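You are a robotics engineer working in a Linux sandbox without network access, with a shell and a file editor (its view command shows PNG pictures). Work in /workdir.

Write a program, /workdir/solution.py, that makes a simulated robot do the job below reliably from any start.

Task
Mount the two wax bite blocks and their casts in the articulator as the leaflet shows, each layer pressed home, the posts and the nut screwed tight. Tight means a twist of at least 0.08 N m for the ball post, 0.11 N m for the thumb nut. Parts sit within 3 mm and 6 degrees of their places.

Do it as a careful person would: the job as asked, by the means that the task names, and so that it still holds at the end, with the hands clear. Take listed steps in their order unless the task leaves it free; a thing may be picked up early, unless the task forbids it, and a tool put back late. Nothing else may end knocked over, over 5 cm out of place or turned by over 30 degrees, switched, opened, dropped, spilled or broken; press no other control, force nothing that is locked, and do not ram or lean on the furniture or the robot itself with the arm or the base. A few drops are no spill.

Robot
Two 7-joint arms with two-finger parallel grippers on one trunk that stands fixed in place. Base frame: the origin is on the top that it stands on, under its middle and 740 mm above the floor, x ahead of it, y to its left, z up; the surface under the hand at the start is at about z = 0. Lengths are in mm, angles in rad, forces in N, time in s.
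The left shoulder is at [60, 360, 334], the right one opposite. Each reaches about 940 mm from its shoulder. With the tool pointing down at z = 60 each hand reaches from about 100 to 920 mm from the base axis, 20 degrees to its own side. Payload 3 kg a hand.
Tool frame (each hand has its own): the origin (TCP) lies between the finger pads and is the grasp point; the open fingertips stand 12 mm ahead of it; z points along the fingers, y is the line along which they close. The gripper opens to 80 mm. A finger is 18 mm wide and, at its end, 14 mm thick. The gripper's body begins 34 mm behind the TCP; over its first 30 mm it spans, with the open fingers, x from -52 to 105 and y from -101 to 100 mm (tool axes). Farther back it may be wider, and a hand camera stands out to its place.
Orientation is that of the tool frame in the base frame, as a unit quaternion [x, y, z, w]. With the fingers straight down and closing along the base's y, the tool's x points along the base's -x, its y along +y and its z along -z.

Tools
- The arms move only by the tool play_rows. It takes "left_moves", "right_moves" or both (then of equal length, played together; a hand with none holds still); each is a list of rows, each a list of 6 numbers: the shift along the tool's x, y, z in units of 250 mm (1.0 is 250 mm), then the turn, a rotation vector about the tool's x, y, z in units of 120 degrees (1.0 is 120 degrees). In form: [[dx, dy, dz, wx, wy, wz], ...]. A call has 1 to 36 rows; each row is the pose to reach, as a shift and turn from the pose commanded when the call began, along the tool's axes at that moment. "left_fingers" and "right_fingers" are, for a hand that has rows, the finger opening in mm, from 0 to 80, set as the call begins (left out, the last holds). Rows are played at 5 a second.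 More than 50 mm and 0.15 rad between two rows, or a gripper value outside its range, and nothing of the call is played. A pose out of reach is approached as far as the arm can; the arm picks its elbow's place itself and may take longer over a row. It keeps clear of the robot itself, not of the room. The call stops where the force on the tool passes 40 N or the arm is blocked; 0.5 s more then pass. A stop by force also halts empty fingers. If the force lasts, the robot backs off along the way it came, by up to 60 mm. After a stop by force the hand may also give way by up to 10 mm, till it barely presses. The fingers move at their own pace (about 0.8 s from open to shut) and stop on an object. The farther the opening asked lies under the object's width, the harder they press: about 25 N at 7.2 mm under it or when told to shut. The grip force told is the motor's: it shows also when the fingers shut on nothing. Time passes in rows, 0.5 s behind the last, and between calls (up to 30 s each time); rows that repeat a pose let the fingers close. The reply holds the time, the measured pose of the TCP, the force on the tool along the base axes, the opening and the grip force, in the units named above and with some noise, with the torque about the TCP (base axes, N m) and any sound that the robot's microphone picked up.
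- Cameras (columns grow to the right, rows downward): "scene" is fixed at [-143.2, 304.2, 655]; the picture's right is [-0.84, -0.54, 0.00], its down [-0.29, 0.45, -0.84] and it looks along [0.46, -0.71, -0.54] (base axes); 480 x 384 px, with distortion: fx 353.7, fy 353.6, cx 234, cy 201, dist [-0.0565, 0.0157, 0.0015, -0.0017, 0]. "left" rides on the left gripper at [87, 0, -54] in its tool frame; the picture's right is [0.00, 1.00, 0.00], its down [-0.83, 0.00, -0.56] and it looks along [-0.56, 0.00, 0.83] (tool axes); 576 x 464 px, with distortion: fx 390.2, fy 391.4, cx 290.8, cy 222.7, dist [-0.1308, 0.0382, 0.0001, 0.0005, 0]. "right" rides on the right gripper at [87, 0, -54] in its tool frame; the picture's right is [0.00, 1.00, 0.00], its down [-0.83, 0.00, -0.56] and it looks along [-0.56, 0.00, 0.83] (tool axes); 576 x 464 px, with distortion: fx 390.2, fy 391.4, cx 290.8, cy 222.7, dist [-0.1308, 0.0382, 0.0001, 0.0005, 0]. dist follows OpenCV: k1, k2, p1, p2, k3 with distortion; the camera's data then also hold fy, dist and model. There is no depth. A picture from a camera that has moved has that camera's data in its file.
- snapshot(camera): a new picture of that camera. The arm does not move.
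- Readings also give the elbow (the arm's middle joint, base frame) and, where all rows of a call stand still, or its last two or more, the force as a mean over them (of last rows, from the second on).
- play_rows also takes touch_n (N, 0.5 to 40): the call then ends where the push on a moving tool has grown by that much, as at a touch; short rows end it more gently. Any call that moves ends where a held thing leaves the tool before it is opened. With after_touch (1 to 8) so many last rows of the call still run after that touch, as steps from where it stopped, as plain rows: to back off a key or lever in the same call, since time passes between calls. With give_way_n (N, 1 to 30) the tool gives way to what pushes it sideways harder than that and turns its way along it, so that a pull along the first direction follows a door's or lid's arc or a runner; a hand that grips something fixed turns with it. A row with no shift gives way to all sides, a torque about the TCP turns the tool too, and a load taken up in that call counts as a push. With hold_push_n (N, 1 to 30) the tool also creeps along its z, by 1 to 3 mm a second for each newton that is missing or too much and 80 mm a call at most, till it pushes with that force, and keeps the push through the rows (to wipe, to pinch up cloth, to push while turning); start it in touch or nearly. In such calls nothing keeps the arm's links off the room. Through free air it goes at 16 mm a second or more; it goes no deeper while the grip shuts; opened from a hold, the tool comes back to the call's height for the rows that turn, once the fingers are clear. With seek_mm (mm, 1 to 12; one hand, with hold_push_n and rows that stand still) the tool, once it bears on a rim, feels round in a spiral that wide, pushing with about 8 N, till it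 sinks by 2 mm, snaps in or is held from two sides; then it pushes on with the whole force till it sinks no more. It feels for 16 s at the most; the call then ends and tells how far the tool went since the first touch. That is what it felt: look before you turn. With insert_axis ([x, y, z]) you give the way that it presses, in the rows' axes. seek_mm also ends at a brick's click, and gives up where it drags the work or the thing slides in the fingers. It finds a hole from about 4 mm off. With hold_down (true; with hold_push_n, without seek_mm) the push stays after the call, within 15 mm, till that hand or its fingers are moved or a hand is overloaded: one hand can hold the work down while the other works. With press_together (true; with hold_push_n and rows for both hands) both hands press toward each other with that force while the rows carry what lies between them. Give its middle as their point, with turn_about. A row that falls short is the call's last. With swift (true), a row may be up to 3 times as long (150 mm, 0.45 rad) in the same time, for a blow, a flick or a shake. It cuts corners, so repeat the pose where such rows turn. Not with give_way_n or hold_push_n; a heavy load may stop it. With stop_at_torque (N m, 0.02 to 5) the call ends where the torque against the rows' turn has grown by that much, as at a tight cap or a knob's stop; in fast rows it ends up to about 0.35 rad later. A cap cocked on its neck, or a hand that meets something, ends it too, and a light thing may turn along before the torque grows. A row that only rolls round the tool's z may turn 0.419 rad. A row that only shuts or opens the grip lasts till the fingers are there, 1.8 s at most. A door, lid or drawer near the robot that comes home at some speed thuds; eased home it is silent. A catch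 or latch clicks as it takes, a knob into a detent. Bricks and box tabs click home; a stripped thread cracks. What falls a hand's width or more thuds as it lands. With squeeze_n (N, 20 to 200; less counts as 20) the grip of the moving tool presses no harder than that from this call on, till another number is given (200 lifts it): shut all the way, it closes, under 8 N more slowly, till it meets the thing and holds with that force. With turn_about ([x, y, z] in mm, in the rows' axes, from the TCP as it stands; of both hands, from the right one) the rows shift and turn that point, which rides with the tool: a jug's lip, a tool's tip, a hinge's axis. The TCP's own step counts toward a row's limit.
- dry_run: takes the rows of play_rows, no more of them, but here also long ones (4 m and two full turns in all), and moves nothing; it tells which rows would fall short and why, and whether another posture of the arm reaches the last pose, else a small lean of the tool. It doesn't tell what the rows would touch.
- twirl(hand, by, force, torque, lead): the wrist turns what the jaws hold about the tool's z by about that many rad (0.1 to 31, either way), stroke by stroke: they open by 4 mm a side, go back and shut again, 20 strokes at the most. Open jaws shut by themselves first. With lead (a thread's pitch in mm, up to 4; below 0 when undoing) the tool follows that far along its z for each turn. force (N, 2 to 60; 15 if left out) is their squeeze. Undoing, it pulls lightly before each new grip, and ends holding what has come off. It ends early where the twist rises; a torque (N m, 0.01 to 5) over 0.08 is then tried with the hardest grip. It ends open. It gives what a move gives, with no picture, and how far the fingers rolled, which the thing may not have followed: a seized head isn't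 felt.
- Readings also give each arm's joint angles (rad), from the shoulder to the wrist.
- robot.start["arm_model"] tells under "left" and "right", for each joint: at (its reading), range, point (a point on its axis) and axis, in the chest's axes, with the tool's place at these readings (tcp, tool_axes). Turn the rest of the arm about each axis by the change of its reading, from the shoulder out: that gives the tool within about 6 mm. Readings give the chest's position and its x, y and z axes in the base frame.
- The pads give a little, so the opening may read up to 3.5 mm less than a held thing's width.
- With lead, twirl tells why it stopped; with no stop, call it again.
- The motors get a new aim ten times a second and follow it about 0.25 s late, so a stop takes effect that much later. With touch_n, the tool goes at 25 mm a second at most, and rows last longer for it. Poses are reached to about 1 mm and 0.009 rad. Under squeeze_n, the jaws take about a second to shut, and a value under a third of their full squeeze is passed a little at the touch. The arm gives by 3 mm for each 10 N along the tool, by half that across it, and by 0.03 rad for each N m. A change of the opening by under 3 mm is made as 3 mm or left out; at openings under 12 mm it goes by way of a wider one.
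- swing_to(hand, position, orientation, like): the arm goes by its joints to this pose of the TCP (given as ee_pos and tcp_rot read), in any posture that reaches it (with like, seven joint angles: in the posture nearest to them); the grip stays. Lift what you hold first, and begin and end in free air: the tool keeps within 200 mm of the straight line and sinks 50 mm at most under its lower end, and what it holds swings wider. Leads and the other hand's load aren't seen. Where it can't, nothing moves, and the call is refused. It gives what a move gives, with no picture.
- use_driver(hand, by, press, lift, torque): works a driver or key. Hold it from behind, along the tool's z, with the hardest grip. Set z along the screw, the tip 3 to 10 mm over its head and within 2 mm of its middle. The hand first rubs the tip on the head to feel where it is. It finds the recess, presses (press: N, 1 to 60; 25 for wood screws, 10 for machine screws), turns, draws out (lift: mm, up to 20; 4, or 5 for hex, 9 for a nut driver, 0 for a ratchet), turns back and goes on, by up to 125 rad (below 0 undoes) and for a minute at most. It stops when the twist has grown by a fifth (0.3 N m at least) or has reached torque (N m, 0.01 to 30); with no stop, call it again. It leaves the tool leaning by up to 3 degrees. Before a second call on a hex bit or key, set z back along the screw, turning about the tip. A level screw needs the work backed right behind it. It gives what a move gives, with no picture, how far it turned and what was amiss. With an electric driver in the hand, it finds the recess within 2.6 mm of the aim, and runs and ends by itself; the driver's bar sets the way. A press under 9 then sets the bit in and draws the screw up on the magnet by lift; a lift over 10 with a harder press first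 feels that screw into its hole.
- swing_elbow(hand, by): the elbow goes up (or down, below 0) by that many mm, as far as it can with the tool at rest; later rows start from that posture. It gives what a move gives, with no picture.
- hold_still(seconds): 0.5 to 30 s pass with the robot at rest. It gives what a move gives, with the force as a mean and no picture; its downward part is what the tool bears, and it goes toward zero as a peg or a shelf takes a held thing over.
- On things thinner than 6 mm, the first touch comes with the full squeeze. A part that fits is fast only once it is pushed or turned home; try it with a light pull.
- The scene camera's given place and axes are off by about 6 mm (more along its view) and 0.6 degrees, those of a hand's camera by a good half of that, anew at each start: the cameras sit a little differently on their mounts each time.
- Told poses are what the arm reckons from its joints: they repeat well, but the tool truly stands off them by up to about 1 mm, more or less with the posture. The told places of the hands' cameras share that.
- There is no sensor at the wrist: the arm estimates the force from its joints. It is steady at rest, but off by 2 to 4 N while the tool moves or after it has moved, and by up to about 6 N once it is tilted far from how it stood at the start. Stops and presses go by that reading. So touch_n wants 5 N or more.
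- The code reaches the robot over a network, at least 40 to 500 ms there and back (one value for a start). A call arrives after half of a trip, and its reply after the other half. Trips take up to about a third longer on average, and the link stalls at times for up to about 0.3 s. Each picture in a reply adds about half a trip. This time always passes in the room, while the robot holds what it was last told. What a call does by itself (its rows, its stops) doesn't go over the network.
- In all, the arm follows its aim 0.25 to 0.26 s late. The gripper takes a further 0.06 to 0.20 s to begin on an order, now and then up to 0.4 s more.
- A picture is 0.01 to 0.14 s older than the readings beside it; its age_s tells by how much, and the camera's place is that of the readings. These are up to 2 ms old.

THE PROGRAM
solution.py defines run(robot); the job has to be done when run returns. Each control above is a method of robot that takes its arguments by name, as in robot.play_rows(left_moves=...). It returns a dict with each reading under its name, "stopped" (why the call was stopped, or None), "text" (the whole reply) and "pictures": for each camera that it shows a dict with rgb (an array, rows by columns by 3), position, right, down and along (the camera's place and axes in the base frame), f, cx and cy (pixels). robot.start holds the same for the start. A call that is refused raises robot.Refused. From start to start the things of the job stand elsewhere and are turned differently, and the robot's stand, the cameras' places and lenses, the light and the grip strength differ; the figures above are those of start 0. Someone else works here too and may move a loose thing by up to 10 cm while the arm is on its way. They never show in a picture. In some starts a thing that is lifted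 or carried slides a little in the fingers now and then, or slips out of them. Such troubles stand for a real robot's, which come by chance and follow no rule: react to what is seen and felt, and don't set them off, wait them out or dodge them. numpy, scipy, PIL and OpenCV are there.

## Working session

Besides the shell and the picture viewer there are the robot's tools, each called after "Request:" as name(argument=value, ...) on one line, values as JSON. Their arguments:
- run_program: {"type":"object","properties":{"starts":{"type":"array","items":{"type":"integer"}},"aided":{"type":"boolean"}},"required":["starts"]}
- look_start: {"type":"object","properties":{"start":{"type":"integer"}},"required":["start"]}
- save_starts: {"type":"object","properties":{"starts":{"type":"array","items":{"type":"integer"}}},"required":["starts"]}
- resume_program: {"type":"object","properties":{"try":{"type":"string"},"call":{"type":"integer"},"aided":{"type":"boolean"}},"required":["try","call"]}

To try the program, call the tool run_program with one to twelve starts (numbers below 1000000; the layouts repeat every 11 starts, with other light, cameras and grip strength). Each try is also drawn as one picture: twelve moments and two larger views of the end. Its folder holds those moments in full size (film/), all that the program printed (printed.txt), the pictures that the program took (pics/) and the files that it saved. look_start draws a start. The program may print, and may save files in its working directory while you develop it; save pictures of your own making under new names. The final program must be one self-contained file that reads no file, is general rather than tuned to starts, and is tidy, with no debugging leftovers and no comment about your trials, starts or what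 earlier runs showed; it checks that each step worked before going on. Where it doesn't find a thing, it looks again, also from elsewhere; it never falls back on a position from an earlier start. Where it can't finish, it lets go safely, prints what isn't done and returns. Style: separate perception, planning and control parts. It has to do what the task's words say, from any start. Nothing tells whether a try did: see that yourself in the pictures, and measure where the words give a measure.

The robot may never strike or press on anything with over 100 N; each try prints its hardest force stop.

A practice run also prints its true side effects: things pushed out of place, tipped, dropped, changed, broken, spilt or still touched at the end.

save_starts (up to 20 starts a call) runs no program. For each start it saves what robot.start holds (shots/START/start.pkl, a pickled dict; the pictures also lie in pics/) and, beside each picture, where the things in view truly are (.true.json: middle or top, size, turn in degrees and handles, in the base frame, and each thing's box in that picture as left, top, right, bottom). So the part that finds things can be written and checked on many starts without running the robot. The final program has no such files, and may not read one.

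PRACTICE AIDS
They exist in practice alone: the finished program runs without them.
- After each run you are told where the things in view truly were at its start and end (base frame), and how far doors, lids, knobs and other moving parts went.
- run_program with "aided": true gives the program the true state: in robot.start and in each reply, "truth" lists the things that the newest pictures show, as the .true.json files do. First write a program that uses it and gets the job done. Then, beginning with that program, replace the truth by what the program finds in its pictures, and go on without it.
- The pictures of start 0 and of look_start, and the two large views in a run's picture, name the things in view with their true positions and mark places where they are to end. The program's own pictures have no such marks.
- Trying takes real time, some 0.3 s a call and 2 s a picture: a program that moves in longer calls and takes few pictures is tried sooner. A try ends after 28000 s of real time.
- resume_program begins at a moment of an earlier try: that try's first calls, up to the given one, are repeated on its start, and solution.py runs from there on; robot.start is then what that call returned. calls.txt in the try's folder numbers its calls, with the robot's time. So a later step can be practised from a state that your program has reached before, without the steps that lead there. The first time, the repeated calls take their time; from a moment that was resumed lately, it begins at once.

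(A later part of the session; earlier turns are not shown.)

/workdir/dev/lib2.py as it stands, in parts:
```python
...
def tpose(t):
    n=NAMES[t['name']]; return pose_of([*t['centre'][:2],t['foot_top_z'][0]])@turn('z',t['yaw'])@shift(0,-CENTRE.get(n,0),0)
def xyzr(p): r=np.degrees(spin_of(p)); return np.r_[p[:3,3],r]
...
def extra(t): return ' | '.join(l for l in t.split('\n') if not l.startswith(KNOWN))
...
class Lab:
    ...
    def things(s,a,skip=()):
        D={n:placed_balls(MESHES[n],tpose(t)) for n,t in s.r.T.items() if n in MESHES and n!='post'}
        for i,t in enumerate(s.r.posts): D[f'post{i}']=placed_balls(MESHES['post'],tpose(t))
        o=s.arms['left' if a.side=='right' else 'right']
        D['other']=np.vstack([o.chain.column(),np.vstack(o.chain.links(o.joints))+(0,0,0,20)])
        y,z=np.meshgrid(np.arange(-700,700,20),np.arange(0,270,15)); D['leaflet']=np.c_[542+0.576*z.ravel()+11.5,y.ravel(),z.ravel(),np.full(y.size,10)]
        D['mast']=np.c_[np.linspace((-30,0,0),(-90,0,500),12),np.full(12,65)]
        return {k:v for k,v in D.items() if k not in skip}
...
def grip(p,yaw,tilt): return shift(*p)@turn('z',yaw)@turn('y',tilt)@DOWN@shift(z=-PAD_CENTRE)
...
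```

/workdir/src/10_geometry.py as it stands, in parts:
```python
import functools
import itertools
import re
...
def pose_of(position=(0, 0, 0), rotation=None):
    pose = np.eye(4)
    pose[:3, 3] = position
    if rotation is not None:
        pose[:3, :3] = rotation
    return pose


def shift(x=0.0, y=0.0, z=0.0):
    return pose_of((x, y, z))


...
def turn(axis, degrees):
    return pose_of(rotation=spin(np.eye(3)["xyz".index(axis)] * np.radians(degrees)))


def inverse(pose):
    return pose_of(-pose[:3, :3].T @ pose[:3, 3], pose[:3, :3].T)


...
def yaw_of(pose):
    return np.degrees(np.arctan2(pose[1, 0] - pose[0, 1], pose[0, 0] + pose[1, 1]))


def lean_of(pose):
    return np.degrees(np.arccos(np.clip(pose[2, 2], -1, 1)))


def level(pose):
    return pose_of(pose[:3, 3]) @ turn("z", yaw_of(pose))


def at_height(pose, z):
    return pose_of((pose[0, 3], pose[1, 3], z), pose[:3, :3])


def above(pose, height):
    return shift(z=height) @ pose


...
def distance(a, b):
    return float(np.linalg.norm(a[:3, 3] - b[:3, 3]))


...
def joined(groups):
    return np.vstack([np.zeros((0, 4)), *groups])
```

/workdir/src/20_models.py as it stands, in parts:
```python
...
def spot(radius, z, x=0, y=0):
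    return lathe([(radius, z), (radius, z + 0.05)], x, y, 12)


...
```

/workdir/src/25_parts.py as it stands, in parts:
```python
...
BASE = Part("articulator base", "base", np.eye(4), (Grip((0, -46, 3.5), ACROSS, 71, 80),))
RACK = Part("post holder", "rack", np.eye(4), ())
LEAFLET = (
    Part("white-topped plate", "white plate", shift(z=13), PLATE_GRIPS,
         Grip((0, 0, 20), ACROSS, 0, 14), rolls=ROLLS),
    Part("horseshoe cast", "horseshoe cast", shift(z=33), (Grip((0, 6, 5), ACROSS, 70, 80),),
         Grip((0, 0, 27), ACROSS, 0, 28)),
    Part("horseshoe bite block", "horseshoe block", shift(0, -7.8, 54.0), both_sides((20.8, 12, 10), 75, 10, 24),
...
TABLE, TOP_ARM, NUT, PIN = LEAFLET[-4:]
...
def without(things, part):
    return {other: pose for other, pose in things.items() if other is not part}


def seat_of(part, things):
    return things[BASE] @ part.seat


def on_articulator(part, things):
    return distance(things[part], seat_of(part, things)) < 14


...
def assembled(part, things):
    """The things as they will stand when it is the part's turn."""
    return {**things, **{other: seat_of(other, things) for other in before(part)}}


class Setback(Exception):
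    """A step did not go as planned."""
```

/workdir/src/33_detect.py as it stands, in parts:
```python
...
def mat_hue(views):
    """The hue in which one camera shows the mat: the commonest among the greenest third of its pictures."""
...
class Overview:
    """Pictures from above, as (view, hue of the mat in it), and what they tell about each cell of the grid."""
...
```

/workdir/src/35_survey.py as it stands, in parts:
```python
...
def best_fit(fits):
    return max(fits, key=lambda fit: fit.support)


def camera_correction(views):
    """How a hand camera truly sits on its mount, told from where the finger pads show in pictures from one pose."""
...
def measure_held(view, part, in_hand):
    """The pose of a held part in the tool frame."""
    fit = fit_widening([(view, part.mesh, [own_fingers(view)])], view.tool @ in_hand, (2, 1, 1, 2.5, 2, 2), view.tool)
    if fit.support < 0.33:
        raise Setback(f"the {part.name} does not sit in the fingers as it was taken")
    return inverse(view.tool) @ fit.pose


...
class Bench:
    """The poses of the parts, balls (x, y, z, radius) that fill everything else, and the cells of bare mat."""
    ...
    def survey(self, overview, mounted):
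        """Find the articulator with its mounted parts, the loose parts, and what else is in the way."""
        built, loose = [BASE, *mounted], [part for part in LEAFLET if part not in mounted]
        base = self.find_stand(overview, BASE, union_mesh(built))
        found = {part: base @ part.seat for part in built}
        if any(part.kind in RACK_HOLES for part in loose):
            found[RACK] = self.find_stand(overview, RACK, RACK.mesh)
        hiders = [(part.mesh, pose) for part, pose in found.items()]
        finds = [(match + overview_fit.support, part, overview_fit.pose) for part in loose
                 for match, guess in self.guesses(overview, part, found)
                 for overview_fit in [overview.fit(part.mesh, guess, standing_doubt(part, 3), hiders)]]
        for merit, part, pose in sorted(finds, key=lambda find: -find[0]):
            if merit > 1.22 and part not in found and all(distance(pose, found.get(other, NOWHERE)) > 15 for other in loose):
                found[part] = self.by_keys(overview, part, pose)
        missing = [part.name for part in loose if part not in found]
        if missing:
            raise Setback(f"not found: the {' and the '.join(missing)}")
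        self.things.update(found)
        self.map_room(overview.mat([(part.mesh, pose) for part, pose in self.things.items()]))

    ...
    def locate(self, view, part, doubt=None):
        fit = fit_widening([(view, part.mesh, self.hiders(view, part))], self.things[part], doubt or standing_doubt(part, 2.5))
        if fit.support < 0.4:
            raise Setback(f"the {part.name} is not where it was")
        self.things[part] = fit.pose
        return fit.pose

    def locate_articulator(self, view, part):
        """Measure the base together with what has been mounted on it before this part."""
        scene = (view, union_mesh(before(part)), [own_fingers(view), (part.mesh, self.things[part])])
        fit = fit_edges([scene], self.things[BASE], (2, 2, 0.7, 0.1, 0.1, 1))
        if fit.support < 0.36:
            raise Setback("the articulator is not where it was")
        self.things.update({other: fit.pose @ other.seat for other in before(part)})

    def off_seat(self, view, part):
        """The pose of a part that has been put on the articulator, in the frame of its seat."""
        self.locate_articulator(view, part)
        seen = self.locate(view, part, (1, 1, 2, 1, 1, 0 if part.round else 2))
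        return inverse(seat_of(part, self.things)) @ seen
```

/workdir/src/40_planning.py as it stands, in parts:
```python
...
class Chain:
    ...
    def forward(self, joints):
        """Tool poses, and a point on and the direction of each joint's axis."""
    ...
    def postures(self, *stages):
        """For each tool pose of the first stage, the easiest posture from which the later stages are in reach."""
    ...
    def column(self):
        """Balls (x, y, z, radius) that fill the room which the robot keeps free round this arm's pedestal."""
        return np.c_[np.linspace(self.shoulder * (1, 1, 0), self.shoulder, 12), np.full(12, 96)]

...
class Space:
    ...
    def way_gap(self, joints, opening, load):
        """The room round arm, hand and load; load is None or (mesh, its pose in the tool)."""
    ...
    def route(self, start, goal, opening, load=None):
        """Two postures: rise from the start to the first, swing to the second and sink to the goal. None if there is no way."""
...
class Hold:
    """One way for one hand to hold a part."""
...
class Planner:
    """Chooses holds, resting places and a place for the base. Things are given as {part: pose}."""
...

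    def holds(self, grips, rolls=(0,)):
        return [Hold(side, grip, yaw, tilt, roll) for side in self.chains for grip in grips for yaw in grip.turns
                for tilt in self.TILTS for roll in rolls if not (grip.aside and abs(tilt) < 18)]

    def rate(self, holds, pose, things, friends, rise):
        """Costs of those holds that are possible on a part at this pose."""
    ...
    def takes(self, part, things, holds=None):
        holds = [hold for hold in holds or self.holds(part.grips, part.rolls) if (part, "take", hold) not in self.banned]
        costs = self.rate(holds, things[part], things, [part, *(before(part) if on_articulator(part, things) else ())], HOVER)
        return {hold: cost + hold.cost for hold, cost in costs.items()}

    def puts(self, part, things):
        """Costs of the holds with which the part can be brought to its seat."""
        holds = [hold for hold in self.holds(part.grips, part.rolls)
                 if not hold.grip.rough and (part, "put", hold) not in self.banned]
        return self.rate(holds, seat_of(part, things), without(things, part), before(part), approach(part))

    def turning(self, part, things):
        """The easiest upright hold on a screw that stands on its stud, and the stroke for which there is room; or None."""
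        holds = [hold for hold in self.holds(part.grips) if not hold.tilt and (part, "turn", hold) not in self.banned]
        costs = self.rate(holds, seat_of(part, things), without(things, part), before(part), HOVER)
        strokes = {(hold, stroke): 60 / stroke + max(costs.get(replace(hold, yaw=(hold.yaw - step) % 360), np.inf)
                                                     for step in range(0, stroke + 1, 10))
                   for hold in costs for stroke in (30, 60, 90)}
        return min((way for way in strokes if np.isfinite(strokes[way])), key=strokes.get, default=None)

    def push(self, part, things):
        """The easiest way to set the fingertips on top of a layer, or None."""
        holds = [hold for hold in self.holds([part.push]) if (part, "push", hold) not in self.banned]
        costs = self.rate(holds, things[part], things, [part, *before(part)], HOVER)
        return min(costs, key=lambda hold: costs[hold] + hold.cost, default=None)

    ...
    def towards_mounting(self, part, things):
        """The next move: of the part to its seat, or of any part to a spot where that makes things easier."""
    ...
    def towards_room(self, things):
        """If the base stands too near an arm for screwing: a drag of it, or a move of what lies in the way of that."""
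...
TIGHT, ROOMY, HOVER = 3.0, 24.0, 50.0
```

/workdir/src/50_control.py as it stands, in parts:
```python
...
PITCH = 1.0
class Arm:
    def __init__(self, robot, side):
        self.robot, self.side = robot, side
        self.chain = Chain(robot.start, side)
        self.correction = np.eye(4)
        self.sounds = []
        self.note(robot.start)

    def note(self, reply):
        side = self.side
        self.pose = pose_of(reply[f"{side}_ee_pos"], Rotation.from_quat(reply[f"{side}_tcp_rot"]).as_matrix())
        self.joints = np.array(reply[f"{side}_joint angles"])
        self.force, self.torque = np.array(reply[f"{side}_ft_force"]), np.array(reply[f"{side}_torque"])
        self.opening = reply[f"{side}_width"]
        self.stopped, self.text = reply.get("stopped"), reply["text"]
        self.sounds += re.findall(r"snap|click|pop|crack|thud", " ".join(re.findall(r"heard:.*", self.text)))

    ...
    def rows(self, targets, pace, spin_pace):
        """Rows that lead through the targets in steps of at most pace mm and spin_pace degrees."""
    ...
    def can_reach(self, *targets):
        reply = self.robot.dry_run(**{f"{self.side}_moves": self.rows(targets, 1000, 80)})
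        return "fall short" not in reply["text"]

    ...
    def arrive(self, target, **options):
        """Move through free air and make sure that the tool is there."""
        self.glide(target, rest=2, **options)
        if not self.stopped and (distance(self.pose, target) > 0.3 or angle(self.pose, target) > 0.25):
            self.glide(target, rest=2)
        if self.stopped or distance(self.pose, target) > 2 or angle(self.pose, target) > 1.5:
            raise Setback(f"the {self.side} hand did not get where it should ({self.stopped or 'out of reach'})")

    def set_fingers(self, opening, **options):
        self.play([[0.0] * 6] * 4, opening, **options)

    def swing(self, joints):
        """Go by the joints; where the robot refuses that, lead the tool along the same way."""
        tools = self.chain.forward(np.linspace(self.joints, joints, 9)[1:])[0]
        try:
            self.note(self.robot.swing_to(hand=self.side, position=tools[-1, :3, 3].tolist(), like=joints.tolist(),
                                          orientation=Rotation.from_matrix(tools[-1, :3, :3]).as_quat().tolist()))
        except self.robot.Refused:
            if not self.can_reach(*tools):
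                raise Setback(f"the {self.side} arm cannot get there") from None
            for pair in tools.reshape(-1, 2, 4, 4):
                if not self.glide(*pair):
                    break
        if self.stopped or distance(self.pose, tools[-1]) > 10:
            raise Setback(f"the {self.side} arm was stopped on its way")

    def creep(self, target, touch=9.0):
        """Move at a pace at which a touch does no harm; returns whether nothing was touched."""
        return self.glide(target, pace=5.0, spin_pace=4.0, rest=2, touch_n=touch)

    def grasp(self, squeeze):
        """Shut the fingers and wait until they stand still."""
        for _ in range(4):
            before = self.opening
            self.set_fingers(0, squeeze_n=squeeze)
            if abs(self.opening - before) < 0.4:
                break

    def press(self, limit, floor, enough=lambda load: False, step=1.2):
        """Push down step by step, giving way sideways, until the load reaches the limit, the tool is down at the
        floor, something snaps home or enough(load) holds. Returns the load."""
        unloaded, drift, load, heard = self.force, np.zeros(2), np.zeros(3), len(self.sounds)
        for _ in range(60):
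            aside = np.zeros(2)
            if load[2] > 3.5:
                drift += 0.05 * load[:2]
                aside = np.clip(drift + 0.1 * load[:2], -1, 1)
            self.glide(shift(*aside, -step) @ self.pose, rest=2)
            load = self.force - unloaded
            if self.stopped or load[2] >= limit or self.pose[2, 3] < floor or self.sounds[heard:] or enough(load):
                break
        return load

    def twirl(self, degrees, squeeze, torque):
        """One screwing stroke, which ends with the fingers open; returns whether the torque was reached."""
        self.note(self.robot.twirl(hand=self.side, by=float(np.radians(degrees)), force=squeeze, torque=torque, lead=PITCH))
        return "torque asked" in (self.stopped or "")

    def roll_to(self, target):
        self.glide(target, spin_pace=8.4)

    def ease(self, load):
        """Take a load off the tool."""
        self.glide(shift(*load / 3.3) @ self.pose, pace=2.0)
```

```bash
cd /workdir; python - <<'E'
p='src/50_control.py'; s=open(p).read()
s=s.replace('''        self.correction = np.eye(4)
''','''        self.correction, self.mat = np.eye(4), None
''')
s=s.replace('''    def roll_to(self, target):
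        self.glide(target, spin_pace=8.4)

''','')
s=s.replace('''    def grasp(self, squeeze):''','''    def open_to(self, opening):
        for _ in range(3):
            if abs(self.opening - opening) > 2:
                self.set_fingers(opening)

    def grasp(self, squeeze):''')
s=s.replace('''    def press(self, limit, floor, enough=lambda load: False, step=1.2):
        """Push down step by step, giving way sideways, until the load reaches the limit, the tool is down at the
        floor, something snaps home or enough(load) holds. Returns the load."""''','''    def press(self, limit, floor, step=1.2):
        """Push down step by step, giving way sideways, until the load reaches the limit, the tool is down at the
        floor or something is heard. Returns the load."""''').replace(" or enough(load):",":").replace("for _ in range(60):","for _ in range(30):")
open(p,'w').write(s)
E
cat > src/60_job.py <<'E'


# ----------------------------------------------------------------------------------------------
# Handling: both arms, moving about and moving parts
# ----------------------------------------------------------------------------------------------

@dataclass
class Load:
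    """A part in a hand, with its pose in the tool frame and the hold and pose in which it was taken."""
    arm: Arm
    part: Part
    in_hand: np.ndarray
    hold: Hold
    origin: np.ndarray

    @property
    def pose(self):
        return self.arm.pose @ self.in_hand

    def tool_for(self, goal, hold):
        """The tool pose that brings the part to the goal; a round part may turn so that the hand stays as planned."""
        yaw = yaw_of(hold.pose @ self.in_hand) if self.part.round else 0
        return goal @ turn("z", yaw) @ inverse(self.in_hand)


class Hands:
    def __init__(self, robot):
        self.sounds = []
        self.arms = {side: Arm(robot, side, self.sounds) for side in ("left", "right")}
        self.bench = Bench(joined(arm.chain.column() for arm in self.arms.values()))
        self.planner = Planner({side: arm.chain for side, arm in self.arms.items()}, self.bench)
        self.things = self.bench.things
        self.load = None

    # Getting about

    def swing(self, arm, joints):
        if np.abs(arm.joints - joints).max() < 0.05:
            return
        load = self.load if self.load and self.load.arm is arm else None
        space = self.planner.space(arm.side, without(self.things, load and load.part))
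        way = space.route(arm.joints, joints, arm.opening, load and (load.part.mesh, load.in_hand))
        if way is None:
            raise Blocked(f"there is no free way for the {arm.side} arm")
        risen, _, goal = arm.chain.forward([*way, joints])[0]
        if distance(arm.pose, risen) > 5 and not arm.glide(risen, pace=15):
            raise Setback(f"the {arm.side} hand was stopped as it rose")
        arm.swing(way[1])
        if distance(arm.pose, goal) > 5:
            roomy = space.way_gap(joints, arm.opening, None) > 15
            if not (arm.glide(goal, pace=15) if roomy else arm.creep(goal)):
                raise Setback(f"the {arm.side} hand was stopped as it sank")

    def park(self, arm):
        self.swing(arm, self.planner.parks[arm.side])

    def hover(self, arm, tool, height):
        """Bring the tool over a pose, in a posture from which it can go straight down."""
        self.park(next(other for other in self.arms.values() if other is not arm))
        joints, strain = arm.chain.postures(*(above(tool, z) for z in (height, height / 2, 0)))
        if not np.isfinite(strain[0]):
            raise Blocked(f"the {arm.side} arm does not reach")
        self.swing(arm, joints[0])
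        self.check_load()
        if not arm.can_reach(tool):
            raise Blocked(f"the {arm.side} arm cannot go down there")

    def approach(self, part, hold):
        """Bring the open hand over a part and return the arm with its picture."""
        arm = self.arms[hold.side]
        arm.open_to(hold.grip.opening)
        with self.planner.trying(part, hold):
            self.hover(arm, self.things[part] @ hold.pose, HOVER)
        return arm, arm.look()

    # Looking round

    def get_ready(self):
        """Park the arms and find out how their cameras sit."""
        for arm in sorted(self.arms.values(), key=lambda arm: -arm.pose[0, 3]):
            arm.glide(at_height(arm.pose, max(arm.pose[2, 3], 380)))
            arm.swing(self.planner.parks[arm.side])
        for arm in self.arms.values():
            fits = []
            while len(fits) < 3 and not any(fit.support > 0.5 for fit in fits):
                if fits:
                    arm.glide(shift(60, 0, -40) @ arm.pose @ turn("z", 25))
                views = []
                for opening in (20, 50, 80):
                    arm.open_to(opening)
                    views.append(arm.look())
                fits.append(camera_correction(views))
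            arm.correction = best_fit(fits).pose

    def overview(self, x, offset):
        """Pictures from straight above along the bench; each arm takes those of its side."""
        shots = []
        for side, ys in (("left", (80, 320, 560)), ("right", (-160, -400, -640))):
            arm, views = self.arms[side], []
            self.park(self.arms["right" if side == "left" else "left"])
            arm.open_to(80)
            for y in ys:
                camera = pose_of((x, y + offset, 450), [[0, 1, 0], [1, 0, 0], [0, 0, -1]])
                joints, strain = arm.chain.postures(camera @ inverse(CAMERA_MOUNT))
                if np.isfinite(strain[0]):
                    with contextlib.suppress(Blocked):
                        self.swing(arm, joints[0])
                        views.append(arm.look())
            if views and arm.mat is None:
                arm.mat = mat_hue(views)
            shots += [(view, arm.mat) for view in views]
        return Overview(shots)

    def survey(self, mounted):
        """Find everything anew; if something is missing, look again from elsewhere."""
        for station in ((330, 0), (400, 120)):
            with contextlib.suppress(NotFound):
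                return self.bench.survey(self.overview(*station), mounted)
        self.bench.survey(self.overview(260, -60), mounted)

    # Taking and setting down

    def check_load(self):
        if self.load and self.load.arm.opening < 4:
            part, self.load = self.load.part, None
            raise Setback(f"the {part.name} slipped out of the fingers")

    def take(self, part, hold):
        arm, view = self.approach(part, hold)
        seen = self.bench.locate(view, part)
        with self.planner.trying(part, hold):
            if not arm.creep(seen @ hold.pose):
                raise Blocked(f"the hand touched something on its way down to the {part.name}")
        arm.grasp(part.squeeze)
        if abs(arm.opening - hold.grip.width) > 5:
            raise Setback(f"the fingers did not close on the {part.name} as they should")
        self.load = Load(arm, part, inverse(arm.pose) @ seen, hold, seen)
        return arm

    def pick_up(self, part, hold):
        arm = self.take(part, hold)
        if not arm.creep(shift(*HOVER * self.load.origin[:3, 2]) @ arm.pose, touch=20):
            raise Setback(f"the {part.name} was held back as it was lifted")
        self.check_load()

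    def look_at_load(self):
        load = self.load
        self.check_load()
        view = load.arm.look()
        load.in_hand = measure_held(view, load.part, load.in_hand)
        self.things[load.part] = load.pose
        return view

    def let_go(self):
        load, self.load = self.load, None
        self.things[load.part] = load.pose
        self.back_off(load.arm, load.hold.grip.opening)

    @staticmethod
    def back_off(arm, opening):
        arm.open_to(opening)
        arm.creep(above(arm.pose, HOVER), touch=20)

    def set_down(self, spot, hold):
        load, arm = self.load, self.load.arm
        self.hover(arm, spot @ hold.pose, HOVER)
        self.look_at_load()
        tool = load.tool_for(spot, hold)
        if not arm.creep(above(tool, 4)):
            raise Setback(f"the spot for the {load.part.name} is not free")
        arm.ease(arm.press(5, tool[2, 3] - 4))
        self.let_go()
        self.things[load.part] = at_height(level(self.things[load.part]), spot[2, 3])

    def relocate(self, move):
        """Carry a loose part to another spot; the base, which is heavy, is only raised a little and dragged."""
        if move.part is not BASE:
            self.pick_up(move.part, move.take)
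            with self.planner.trying(move.part, move.put):
                return self.set_down(move.goal, move.put)
        arm = self.take(BASE, move.take)
        goal = self.load.tool_for(at_height(move.goal, self.load.origin[2, 3]), move.put)
        arm.glide(above(arm.pose, 1.5), above(goal, 1.5), goal, pace=4, spin_pace=2)
        self.let_go()
        self.bench.locate(arm.look(), BASE)

    def come_clear(self):
        """After a setback: put back what is held, and lift the hands off the work."""
        load = self.load
        if load and load.part is not BASE:
            with contextlib.suppress(Setback):
                load.arm.creep(above(load.arm.pose, load.part.lead_in + 10), touch=20)
                self.set_down(level(load.origin), load.hold)
        if self.load:
            self.load.arm.creep(at_height(self.load.arm.pose, self.load.hold.pose[2, 3]), touch=6)
            self.let_go()
        for arm in self.arms.values():
            if arm.pose[2, 3] < 200:
                self.back_off(arm, min(80, arm.opening + 8 * arm.gripping))


# ----------------------------------------------------------------------------------------------
# The job
# ----------------------------------------------------------------------------------------------

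class Job(Hands):
    ATTEMPTS = 6

    def __init__(self, robot):
        super().__init__(robot)
        self.mounted = []

    def run(self):
        try:
            self.get_ready()
            self.survey([])
            self.persist(self.make_room)
            for part in LEAFLET:
                self.persist(self.mount, part)
            print("The articulator is assembled.")
        except Setback as setback:
            print(f"Stopped: {setback}. Not done: {', '.join(part.name for part in LEAFLET[len(self.mounted):])}.")
        for arm in self.arms.values():
            with contextlib.suppress(Setback):
                self.park(arm)

    def persist(self, step, *arguments):
        """Do a step; after a setback come clear, look at everything anew and try again."""
        for attempts_left in reversed(range(self.ATTEMPTS)):
            try:
                return step(*arguments)
            except Setback as setback:
                self.come_clear()
                if not attempts_left:
                    raise
                print(f"Trying again: {setback}.")
                self.survey(self.mounted)

    def make_room(self):
        for _ in range(4):
            move = self.planner.towards_room(self.things)
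            if not move.take:
                break
            self.relocate(move)

    def mount(self, part):
        heard = len(self.sounds)
        if not on_articulator(part, self.things):
            self.put_on(self.bring(part))
        if part.thread:
            self.tighten(part)
        if part.snaps and "snap" not in self.sounds[heard:]:
            self.push_home(part)
        self.mounted.append(part)
        if "pop" in self.sounds[heard:]:
            self.push_home(next(top for top in self.mounted[::-1] if top.push and top is not TABLE))

    def bring(self, part):
        """Take the part and hold it over its seat; returns the hold for putting it on."""
        for _ in range(5):
            move = self.planner.towards_mounting(part, self.things)
            if not move.take:
                break
            if move.part is part and distance(move.goal, seat_of(part, self.things)) < 1:
                self.pick_up(part, move.take)
                with self.planner.trying(part, move.put):
                    self.hover(self.load.arm, move.goal @ move.put.pose, approach_height(part))
                return move.put
            self.relocate(move)
        raise Setback(f"there is no room to take the {part.name} and put it on")

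    def aim(self, hold):
        """Hold the load just over its seat, measure both in one picture, and return the tool pose for the seat."""
        load, part = self.load, self.load.part
        if not load.arm.creep(above(load.tool_for(seat_of(part, self.things), hold), part.lead_in + 8)):
            raise Setback(f"the {part.name} touched something on its way")
        view = self.look_at_load()
        self.bench.locate_articulator(view, part)
        seat = seat_of(part, self.things)
        if part is PIN:
            seat = self.bench.locate(view, TOP_ARM, (1, 1, 0.1, 0.1, 0.1, 1)) @ inverse(TOP_ARM.seat) @ PIN.seat
        return load.tool_for(seat, hold)

    def lower(self, tool):
        """Bring the load down, feeling its way where it enters and where it lands; returns how high it stayed."""
        arm, part, floor = self.load.arm, self.load.part, tool[2, 3]
        arm.arrive(above(tool, part.lead_in + 5), pace=5)
        arm.creep(above(tool, part.lead_in), touch=6)
        for _ in range(3):
            if arm.pose[2, 3] > floor + 14 and arm.press(part.force, arm.pose[2, 3] - 9)[2] < part.force:
                arm.glide(at_height(arm.pose, floor + 4), pace=2.5, touch_n=7)
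        load = arm.press(part.force, floor - 3)
        height = arm.pose[2, 3] - floor
        arm.ease(load)
        return height

    def put_on(self, hold):
        arm, part, heard = self.load.arm, self.load.part, len(self.sounds)
        for _ in range(3):
            height = self.lower(self.aim(hold))
            self.check_load()
            if height < part.thread + 4.5 or (part.snaps and "snap" in self.sounds[heard:]):
                self.let_go()
                return self.bench.off_seat(arm.look(), part)
        raise Setback(f"the {part.name} does not go down onto its seat")

    def push_home(self, part):
        hold = self.planner.push(part, self.things)
        if hold is None:
            raise Setback(f"there is no room to press on the {part.name}")
        arm, view = self.approach(part, hold)
        tool = seat_of(part, self.things) @ level(self.bench.off_seat(view, part)) @ hold.pose
        arm.creep(above(tool, 6))
        arm.press(31, tool[2, 3] - 10, step=1.5)
        arm.creep(above(tool, HOVER), touch=20)
        self.bench.off_seat(arm.look(), part)

    def tighten(self, part):
        """Screw a part down its stud, stroke by stroke, until it takes the torque."""
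        way = self.planner.turning(part, self.things)
        if way is None:
            raise Setback(f"there is no room to turn the {part.name}")
        hold, stroke = way
        self.things[part] = above(seat_of(part, self.things), part.thread)
        arm, view = self.approach(part, hold)
        self.bench.off_seat(view, part)
        seat = seat_of(part, self.things)
        tool = pose_of((*self.things[part][:2, 3], seat[2, 3]), seat[:3, :3]) @ hold.pose
        arm.creep(above(tool, part.thread))
        for turned in range(0, int(360 * (part.thread / PITCH + 3)), stroke):
            arm.glide(above(tool, max(0, part.thread - turned * PITCH / 360)), spin_pace=8.4, rest=2)
            if arm.twirl(stroke, 20, part.torque):
                self.back_off(arm, hold.grip.opening)
                return self.bench.off_seat(arm.look(), part)
        raise Setback(f"the {part.name} does not get tight")


def run(robot):
    Job(robot).run()
E
python - <<'E'
def sub(p,a,b):
    s=open(p).read(); assert s.count(a)>=1,(p,a); open(p,'w').write(s.replace(a,b))
sub('src/10_geometry.py','import functools\n','import contextlib\nimport functools\n')
open('src/25_parts.py','a').write('''

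class Blocked(Setback):
    """An arm cannot get to a pose."""


class NotFound(Setback):
    """The pictures do not show a thing."""
''')
sub('src/35_survey.py','raise Setback(f"not found','raise NotFound(f"not found')
p='src/50_control.py'
sub(p,'def __init__(self, robot, side):\n        self.robot, self.side = robot, side','def __init__(self, robot, side, sounds):\n        self.robot, self.side, self.sounds = robot, side, sounds')
sub(p,'        self.sounds = []\n','')
sub(p,'''        self.opening = reply[f"{side}_width"]
''','''        self.opening, self.gripping = reply[f"{side}_width"], reply[f"{side}_grasp_force"] > 5
''')
sub(p,'raise Setback(f"the {self.side} arm cannot get there")','raise Blocked(f"the {self.side} arm cannot get there")')
p='src/40_planning.py'
sub(p,'approach(part)','approach_height(part)')
sub(p,'''    def holds(self, grips, rolls=(0,)):
        return [Hold(side, grip, yaw, tilt, roll) for side in self.chains for grip in grips for yaw in grip.turns
                for tilt in self.TILTS for roll in rolls if not (grip.aside and abs(tilt) < 18)]
''','''    @contextlib.contextmanager
    def trying(self, part, hold):
        """If the arm turns out to be blocked in this hold, neither it nor one much like it is chosen again."""
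        try:
            yield
        except Blocked:
            self.banned |= {(part, replace(hold, yaw=(hold.yaw + step) % 360)) for step in (-10, 0, 10)}
            raise

    def holds(self, part, grips, rolls=(0,)):
        holds = (Hold(side, grip, yaw % 360, tilt, roll) for side in self.chains for grip in grips for yaw in grip.turns
                 for tilt in self.TILTS for roll in rolls if not (grip.aside and abs(tilt) < 18))
        return [hold for hold in holds if (part, hold) not in self.banned]
''')
sub(p,'''[hold for hold in holds or self.holds(part.grips, part.rolls) if (part, "take", hold) not in self.banned]''','holds or self.holds(part, part.grips, part.rolls)')
sub(p,'''[hold for hold in self.holds(part.grips, part.rolls)
                 if not hold.grip.rough and (part, "put", hold) not in self.banned]''','self.holds(part, [grip for grip in part.grips if not grip.rough], part.rolls)')
sub(p,'''[hold for hold in self.holds(part.grips) if not hold.tilt and (part, "turn", hold) not in self.banned]''','[hold for hold in self.holds(part, part.grips) if not hold.tilt]')
sub(p,'''        holds = [hold for hold in self.holds([part.push]) if (part, "push", hold) not in self.banned]
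        costs = self.rate(holds, things[part],''','''        costs = self.rate(self.holds(part, [part.push]), things[part],''')
E
cat > dev/rig.py <<'E'
"""Development harness: traces the job into trace.txt, logs pictures and fits, prints a short summary."""
import sys,time,pickle,os,re,traceback,glob,shutil; sys.path.insert(0,'/workdir/dev')
import core
from lib2 import *
np.set_printoptions(precision=1,suppress=True,linewidth=220)
LOG=[]; R=None; OUT=open('trace.txt','w',buffering=1); J=None
def say(*a): print(f'[{R.n} {R.now:.0f}s]',*a,file=OUT)
def fmt(h): return f'{h.side[0]} w{h.grip.width:.0f}{"a" if h.grip.aside else ""} y{h.yaw:.0f} t{h.tilt} r{h.roll:.0f}' if h else '-'
def show(x):
    if isinstance(x,Part): return x.name
    if isinstance(x,Hold): return fmt(x)
    if isinstance(x,Arm): return x.side
    if isinstance(x,Move): return f'<{x.part.name} {x.cost:.1f} {fmt(x.take)} > {fmt(x.put)} @{show(x.goal)}>'
    if isinstance(x,np.ndarray): return str(np.r_[x[:3,3],yaw_of(x),lean_of(x)]) if x.shape==(4,4) else str(x)
    if isinstance(x,(tuple,list)): return '('+', '.join(map(show,x))+')'
    if isinstance(x,float): return f'{x:.2f}'
    if isinstance(x,(View,dict,Overview)) or callable(x): return '.'
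    return str(x)[:60]
def trace(cls,*names,after=False):
    for n in names:
        def wrap_(f,n=n):
            def g(self,*a,**k):
                if not after: say(n,*map(show,a))
                o=f(self,*a,**k)
                if after and o is not None: say(n,*map(show,a),'->',show(o))
                return o
            return g
        if hasattr(cls,n): setattr(cls,n,wrap_(getattr(cls,n)))
def watch_fit(name):
    f0=getattr(core,name)
    def fit(scenes,pose,doubt,frame=None,**k):
        f=f0(scenes,pose,doubt,frame,**k); who=sys._getframe(1).f_code.co_name; fr=pose if frame is None else frame
        if who in('<genexpr>','fit','fit_widening'): return f
        say(f'     fit {who} s={f.support:.2f} n={f.count} d={xyzr(inverse(fr)@f.pose@inverse(pose)@fr)}')
        if LOG: LOG[-1]['fits'].append((who,scenes[0][1].lofts,pose,f.pose,f.support,[(m.lofts,p) for m,p in scenes[0][2][:2]]))
        return f
    setattr(core,name,fit)
watch_fit('fit_edges'); watch_fit('fit_widening')
class Rig(Spy):
    def __init__(s,r,n=0): super().__init__(r); s.n=n; s.now=0
    def __getattr__(s,name):
        f=getattr(s.r,name)
        def g(**k):
            s.n+=1
            try: o=f(**k)
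            except s.Refused as e: say(f'   ! refused {name}:',e); raise
            s.take(o); s.last=o; s.now=o.get('time') or s.now
            if name=='dry_run' and 'fall short' in o['text']: say('   ! dry',o['text'][:300])
            e=extra(o['text']) if name not in('snapshot','dry_run') else ''
            if e.strip() and not(name=='twirl' and 'stopped' not in e and 'heard' not in e): say('   !',e[:200])
            return o
        return g
_look=Arm.look
def look(a):
    v=_look(a); LOG.append(dict(pic=R.last['pictures'][a.side],cor=a.correction,w=a.opening,truth=R.last.get('truth'),side=a.side,n=R.n,fits=[])); return v
Arm.look=look
_press=Arm.press
def press_(a,limit,floor,*r,**k):
    F0=a.force; g=a.glide; rows=[]
    def glide(*x,**y):
        o=g(*x,**y); rows.append(f'{a.pose[2,3]-floor:.1f}:{(a.force-F0)[2]:.0f}({np.linalg.norm((a.force-F0)[:2]):.0f})'); return o
    a.glide=glide
    try: o=_press(a,limit,floor,*r,**k)
    finally: del a.glide
    say('   press over floor',' '.join(rows)); return o
Arm.press=press_
_grasp=Arm.grasp
def grasp(a,sq): _grasp(a,sq); say(f'   grasp w={a.opening} f={R.last[a.side+"_grasp_force"]}')
Arm.grasp=grasp
_init=Setback.__init__
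def init(s,*a): _init(s,*a); say('SETBACK',*a)
Setback.__init__=init
def truth_line(parts):
    if 'base' not in R.T: return ''
    B=inverse(tpose(R.T['base'])); o=[]
    for p in parts:
        ts=[t for t in (R.__dict__.get('posts',[]) if p.kind=='post' else [R.T.get(p.kind)]) if t]
        if not ts: continue
        d,t=min(((inverse(p.seat)@B@tpose(dict(t,yaw=t.get('yaw',0))),t) for t in ts),key=lambda x:np.linalg.norm(x[0][:3,3]))
        o.append(f"{p.kind[:3]+p.kind.split()[-1][0]} {d[0,3]:.0f},{d[1,3]:.0f},{d[2,3]:.0f}"+('' if p.round else f' y{yaw_of(d):.0f}')+(f" t{t.get('tilt')}" if t.get('tilt') else ''))
    return ' | '.join(o)
_mount=Job.mount
def mount(j,part):
    say('=====',part.name); _mount(j,part); say('TRUE',truth_line(j.mounted))
    pickle.dump(dict(n=R.n,things={k.name:v for k,v in j.things.items()},fix=j.bench.fixtures,bare=j.bench.bare,arms={k:(a.correction,a.mat) for k,a in j.arms.items()},done=len(j.mounted)),open(f'state{len(j.mounted)}.pkl','wb'))
Job.mount=mount
trace(Hands,'take','set_down','survey','come_clear'); trace(Job,'put_on','tighten','push_home')
trace(Planner,'towards_mounting','towards_room','turning','push',after=True); trace(Bench,'off_seat',after=True); trace(Job,'lower',after=True)
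def begin(robot,n=0):
    global R,J
    R=Rig(robot,n); J=Job(R); return J
def restore(j,run,done):
    s=pickle.load(open(f'/workdir/runs/{run}/state{done}.pkl','rb')); R.n=s['n']
    j.things.update({p:s['things'][p.name] for p in(BASE,RACK,*LEAFLET)}); j.bench.fixtures,j.bench.bare=s['fix'],s['bare']; j.mounted+=LEAFLET[:done]
    for k,a in j.arms.items(): a.correction,a.mat=s['arms'][k]
def finish():
    pickle.dump(LOG,open('log.pkl','wb')); print(f'{R.now:.0f}s',J.sounds.count('snap'),'snaps',J.sounds.count('pop'),'pops',truth_line(LEAFLET))
def run(robot):
    j=begin(robot)
    try: j.run()
    except Exception: traceback.print_exc(file=OUT); print(traceback.format_exc()[-400:])
    finally: finish()
E
cat > solution.py <<'E'
import sys; sys.path.insert(0,'/workdir/dev')
from rig import run
E
python -m pyflakes <(cat src/*.py) 2>&1 | head; python -c "
import sys; sys.path.insert(0,'dev'); import core"; python dev/feas.py s 18
```

```text
python3.13: No module named pyflakes
== layout 7
  top arm                       2.2 l w32 y270 t10 r7      l w32 y270 t10 r7      [ 275.9 -152. ] -88 1s
```

Request:
run_program(starts=[22,23,24,27], aided=true)

```text
start 22: the program ran to its end; ended at 1168 s after 462 calls; force stops 0; side effects: none; picture: runs/032_start22/film.png
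truly, at the start (base frame, mm): articulator base middle [262.0, -453.0, 12.0], turned -86.0 degrees; articulator top arm middle [475.0, -462.0, 9.0], turned 0.0 degrees; incisal pin middle [270.0, -672.0, 69.0], turned -90.0 degrees; white-topped mounting plate middle [184.0, -316.0, 13.0], turned -89.0 degrees; horseshoe master cast middle [315.0, -329.0, 14.0], turned -90.0 degrees; horseshoe bite block middle [400.0, -329.0, 10.0], turned -84.0 degrees; palate bite block middle [239.0, -591.0, 10.0], turned -95.0 degrees; keyed master cast middle [336.0, -592.0, 13.0], turned -76.0 degrees; blue-topped mounting plate middle [434.0, -611.0, 19.0], turned -103.0 degrees; ball post middle [163.0, -673.0, 64.0], turned 90.0 degrees; ball post middle [218.0, -672.0, 64.0], turned 90.0 degrees; incisal table middle [155.0, -234.0, 7.0], turned 80.0 degrees; thumb nut middle [301.0, -236.0, 8.0], turned 99.0 degrees; flask lid middle [490.0, -30.0, 6.0], turned -90.0 degrees; flasking leaflet middle [642.0, 145.0, 133.0], turned -90.0 degrees; clamp spring middle [491.0, 90.0, 21.0], turned -90.0 degrees
truly, at the end (base frame, mm): articulator base middle [400.0, -470.0, 12.0], turned -91.0 degrees; articulator top arm middle [438.0, -248.0, 9.0], turned -135.0 degrees; incisal pin middle [270.0, -672.0, 69.0], turned -90.0 degrees; white-topped mounting plate middle [184.0, -316.0, 13.0], turned -89.0 degrees; horseshoe master cast middle [329.0, -381.0, 14.0], turned -137.0 degrees; horseshoe bite block middle [400.0, -329.0, 10.0], turned -84.0 degrees; palate bite block middle [239.0, -591.0, 10.0], turned -95.0 degrees; keyed master cast middle [336.0, -592.0, 13.0], turned -76.0 degrees; blue-topped mounting plate middle [434.0, -611.0, 19.0], turned -103.0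 degrees; ball post middle [163.0, -673.0, 64.0], turned 90.0 degrees; ball post middle [218.0, -672.0, 64.0], turned 90.0 degrees; incisal table middle [350.0, -251.0, 7.0], turned 80.0 degrees; thumb nut middle [301.0, -236.0, 8.0], turned 99.0 degrees
Trying again: the hand touched something on its way down to the white-topped plate.
Trying again: the hand touched something on its way down to the white-topped plate.
Trying again: the right arm cannot go down there.
Trying again: there is no room to take the white-topped plate and put it on.
Trying again: there is no room to take the white-topped plate and put it on.
Stopped: there is no room to take the white-topped plate and put it on. Not done: white-topped plate, horseshoe cast, horseshoe bite block, palate bite block, keyed cast, blue-topped plate, first ball post, second ball post, incisal table, top arm, thumb nut, incisal pin.
1168s 0 snaps 0 pops whip -150,-224,-13 y2 | horc -87,-77,-33 y-46 | horb -141,-2,-54 y7 | palb 124,-158,-74 y-4 | keyc 123,-66,-87 y15 | blup 140,31,-108 y-12 | posp 155,-247,-7 | posp 255,-247,-7 | inct -218,9,-13 | topa -221,31,-120 y-44 | thun -232,-108,-136 | incp 204,-63,-20 t3

start 23: the program ran to its end; ended at 1498 s after 645 calls; force stops 0; side effects: none; picture: runs/032_start23/film.png
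truly, at the start (base frame, mm): articulator base middle [254.0, -170.0, 12.0], turned -93.0 degrees; articulator top arm middle [475.0, -162.0, 9.0], turned 0.0 degrees; incisal pin middle [399.0, -375.0, 69.0], turned -78.0 degrees; white-topped mounting plate middle [216.0, -39.0, 13.0], turned -92.0 degrees; horseshoe master cast middle [317.0, -34.0, 14.0], turned -95.0 degrees; horseshoe bite block middle [418.0, -25.0, 10.0], turned -84.0 degrees; palate bite block middle [205.0, -299.0, 10.0], turned -110.0 degrees; keyed master cast middle [321.0, -295.0, 13.0], turned -88.0 degrees; blue-topped mounting plate middle [410.0, -295.0, 19.0], turned -89.0 degrees; ball post middle [295.0, -398.0, 64.0], turned 102.0 degrees; ball post middle [349.0, -386.0, 64.0], turned 102.0 degrees; incisal table middle [151.0, 20.0, 7.0], turned 93.0 degrees; thumb nut middle [430.0, 44.0, 8.0], turned 108.0 degrees; bite leaflet middle [642.0, -160.0, 133.0], turned -90.0 degrees; post holder middle [349.0, -386.0, 17.0], turned -78.0 degrees; orange towel middle [251.0, -583.0, 18.0], its own corners [[272.0, -569.0, 3.0], [321.0, -685.0, 12.0], [185.0, -613.0, 6.0], [235.0, -440.0, 3.0]], 34% lying open
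truly, at the end (base frame, mm): articulator base middle [253.0, -171.0, 12.0], turned -92.0 degrees; articulator top arm middle [256.0, -173.0, 128.0], turned -91.0 degrees; incisal pin middle [189.0, -169.0, 90.0], turned -83.0 degrees; white-topped mounting plate middle [258.0, -171.0, 26.0], turned -92.0 degrees; horseshoe master cast middle [257.0, -171.0, 47.0], turned -92.0 degrees; horseshoe bite block middle [252.0, -172.0, 64.0], turned -92.0 degrees; palate bite block middle [252.0, -172.0, 84.0], turned -93.0 degrees; keyed master cast middle [257.0, -172.0, 100.0], turned -93.0 degrees; blue-topped mounting plate middle [258.0, -172.0, 127.0], turned -93.0 degrees; ball post middle [320.0, -224.0, 71.0], turned -85.0 degrees; ball post middle [324.0, -124.0, 71.0], turned -42.0 degrees; incisal table middle [190.0, -169.0, 20.0], turned 131.0 degrees; thumb nut middle [258.0, -172.0, 144.0], turned -91.0 degrees
Trying again: the palate bite block is not where it was.
Trying again: the left arm cannot get there.
The articulator is assembled.
1498s 11 snaps 5 pops whip -0,-0,0 y0 | horc -0,-0,0 y0 | horb 1,-0,-1 y0 | palb 1,-0,0 y-1 | keyc 1,0,-0 y-1 t1 | blup 1,0,-0 y-1 t1 | posp 1,-0,0 | posp 1,0,0 | inct 0,-0,0 | topa 2,1,-0 y1 t1 | thun 1,0,-0 t1 | incp 0,-1,0 t4

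start 24: the program ran to its end; ended at 528 s after 250 calls; force stops 0; side effects: none; picture: runs/032_start24/film.png
truly, at the start (base frame, mm): articulator base middle [259.0, -172.0, 12.0], turned -89.0 degrees; articulator top arm middle [475.0, -162.0, 9.0], turned 0.0 degrees; incisal pin middle [359.0, -383.0, 69.0], turned -85.0 degrees; white-topped mounting plate middle [151.0, -41.0, 13.0], turned -83.0 degrees; horseshoe master cast middle [329.0, -13.0, 14.0], turned -83.0 degrees; horseshoe bite block middle [450.0, -10.0, 10.0], turned -72.0 degrees; palate bite block middle [179.0, -301.0, 10.0], turned -105.0 degrees; keyed master cast middle [315.0, -300.0, 13.0], turned -74.0 degrees; blue-topped mounting plate middle [469.0, -296.0, 19.0], turned -90.0 degrees; ball post middle [252.0, -393.0, 64.0], turned 95.0 degrees; ball post middle [307.0, -387.0, 64.0], turned 95.0 degrees; incisal table middle [250.0, 11.0, 7.0], turned 70.0 degrees; thumb nut middle [364.0, 63.0, 8.0], turned 88.0 degrees; bite leaflet middle [648.0, -182.0, 133.0], turned -89.0 degrees; post holder middle [307.0, -387.0, 17.0], turned -85.0 degrees; orange towel middle [251.0, -583.0, 18.0], its own corners [[272.0, -569.0, 3.0], [321.0, -685.0, 12.0], [185.0, -613.0, 6.0], [235.0, -440.0, 3.0]], 34% lying open
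truly, at the end (base frame, mm): articulator base middle [258.0, -171.0, 12.0], turned -90.0 degrees; articulator top arm middle [475.0, -162.0, 9.0], turned 0.0 degrees; incisal pin middle [359.0, -383.0, 69.0], turned -85.0 degrees; white-topped mounting plate middle [263.0, -171.0, 26.0], turned -90.0 degrees; horseshoe master cast middle [262.0, -171.0, 47.0], turned -89.0 degrees; horseshoe bite block middle [257.0, -171.0, 64.0], turned -90.0 degrees; blue-topped mounting plate middle [469.0, -296.0, 19.0], turned -90.0 degrees; ball post middle [252.0, -393.0, 64.0], turned 95.0 degrees; ball post middle [307.0, -387.0, 64.0], turned 95.0 degrees; incisal table middle [250.0, 11.0, 7.0], turned 70.0 degrees; thumb nut middle [364.0, 63.0, 8.0], turned 88.0 degrees
Trying again: the white-topped plate was held back as it was lifted.
Trying again: the left arm cannot go down there.
Trying again: there is no room to take the palate bite block and put it on.
Trying again: there is no room to take the palate bite block and put it on.
Trying again: there is no room to take the palate bite block and put it on.
Trying again: there is no room to take the palate bite block and put it on.
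Stopped: there is no room to take the palate bite block and put it on. Not done: palate bite block, keyed cast, blue-topped plate, first ball post, second ball post, incisal table, top arm, thumb nut, incisal pin.
528s 3 snaps 0 pops whip 0,0,0 y0 | horc -0,-0,0 y1 | horb 0,-0,0 y0 | palb 129,-78,-74 y-15 | keyc -122,-104,-87 y16 | blup 125,206,-108 y0 | posp 166,-20,-7 | posp 266,-20,-7 | inct -182,55,-13 | topa -12,212,-120 y90 | thun -234,101,-136 | incp 212,164,-20 t3

start 27: the program ran to its end; ended at 1402 s after 574 calls; force stops 0; side effects: none; picture: runs/032_start27/film.png
truly, at the start (base frame, mm): articulator base middle [303.0, -149.0, 12.0], turned -89.0 degrees; articulator top arm middle [475.0, -162.0, 9.0], turned 0.0 degrees; incisal pin middle [372.0, -380.0, 69.0], turned -92.0 degrees; white-topped mounting plate middle [158.0, -69.0, 13.0], turned -94.0 degrees; horseshoe master cast middle [329.0, -21.0, 14.0], turned -93.0 degrees; horseshoe bite block middle [475.0, -29.0, 10.0], turned -77.0 degrees; palate bite block middle [164.0, -193.0, 10.0], turned -66.0 degrees; keyed master cast middle [314.0, -291.0, 13.0], turned -85.0 degrees; blue-topped mounting plate middle [464.0, -320.0, 19.0], turned -90.0 degrees; ball post middle [265.0, -376.0, 64.0], turned 88.0 degrees; ball post middle [320.0, -378.0, 64.0], turned 88.0 degrees; incisal table middle [373.0, 49.0, 7.0], turned 89.0 degrees; thumb nut middle [322.0, 63.0, 8.0], turned 86.0 degrees; bite leaflet middle [642.0, -160.0, 133.0], turned -90.0 degrees; post holder middle [320.0, -378.0, 17.0], turned -92.0 degrees; knock-out disc middle [435.0, 130.0, 4.0], turned -90.0 degrees
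truly, at the end (base frame, mm): articulator base middle [304.0, -146.0, 12.0], turned -89.0 degrees; articulator top arm middle [307.0, -147.0, 128.0], turned -89.0 degrees; incisal pin middle [226.0, -139.0, 87.0], turned 116.0 degrees; white-topped mounting plate middle [309.0, -146.0, 26.0], turned -89.0 degrees; horseshoe master cast middle [308.0, -146.0, 47.0], turned -89.0 degrees; horseshoe bite block middle [303.0, -145.0, 63.0], turned -92.0 degrees; palate bite block middle [303.0, -145.0, 84.0], turned -93.0 degrees; keyed master cast middle [309.0, -146.0, 100.0], turned -93.0 degrees; blue-topped mounting plate middle [309.0, -146.0, 127.0], turned -94.0 degrees; ball post middle [374.0, -195.0, 71.0], turned 67.0 degrees; ball post middle [372.0, -95.0, 71.0], turned -41.0 degrees; incisal table middle [241.0, -147.0, 20.0], turned -41.0 degrees; thumb nut middle [309.0, -146.0, 144.0], turned -178.0 degrees
Trying again: the articulator is not where it was.
The articulator is assembled.
1402s 10 snaps 4 pops whip 0,-0,-0 y0 | horc 0,-0,-0 y0 | horb -1,-0,-1 y-3 | palb -1,-0,-0 y-4 | keyc 0,1,-0 y-4 | blup 0,-0,-1 y-5 | posp 0,0,-0 | posp 0,-0,-0 | inct -0,-0,-0 | topa 1,0,-1 y0 | thun 0,-0,-1 | incp -8,-15,-2
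```

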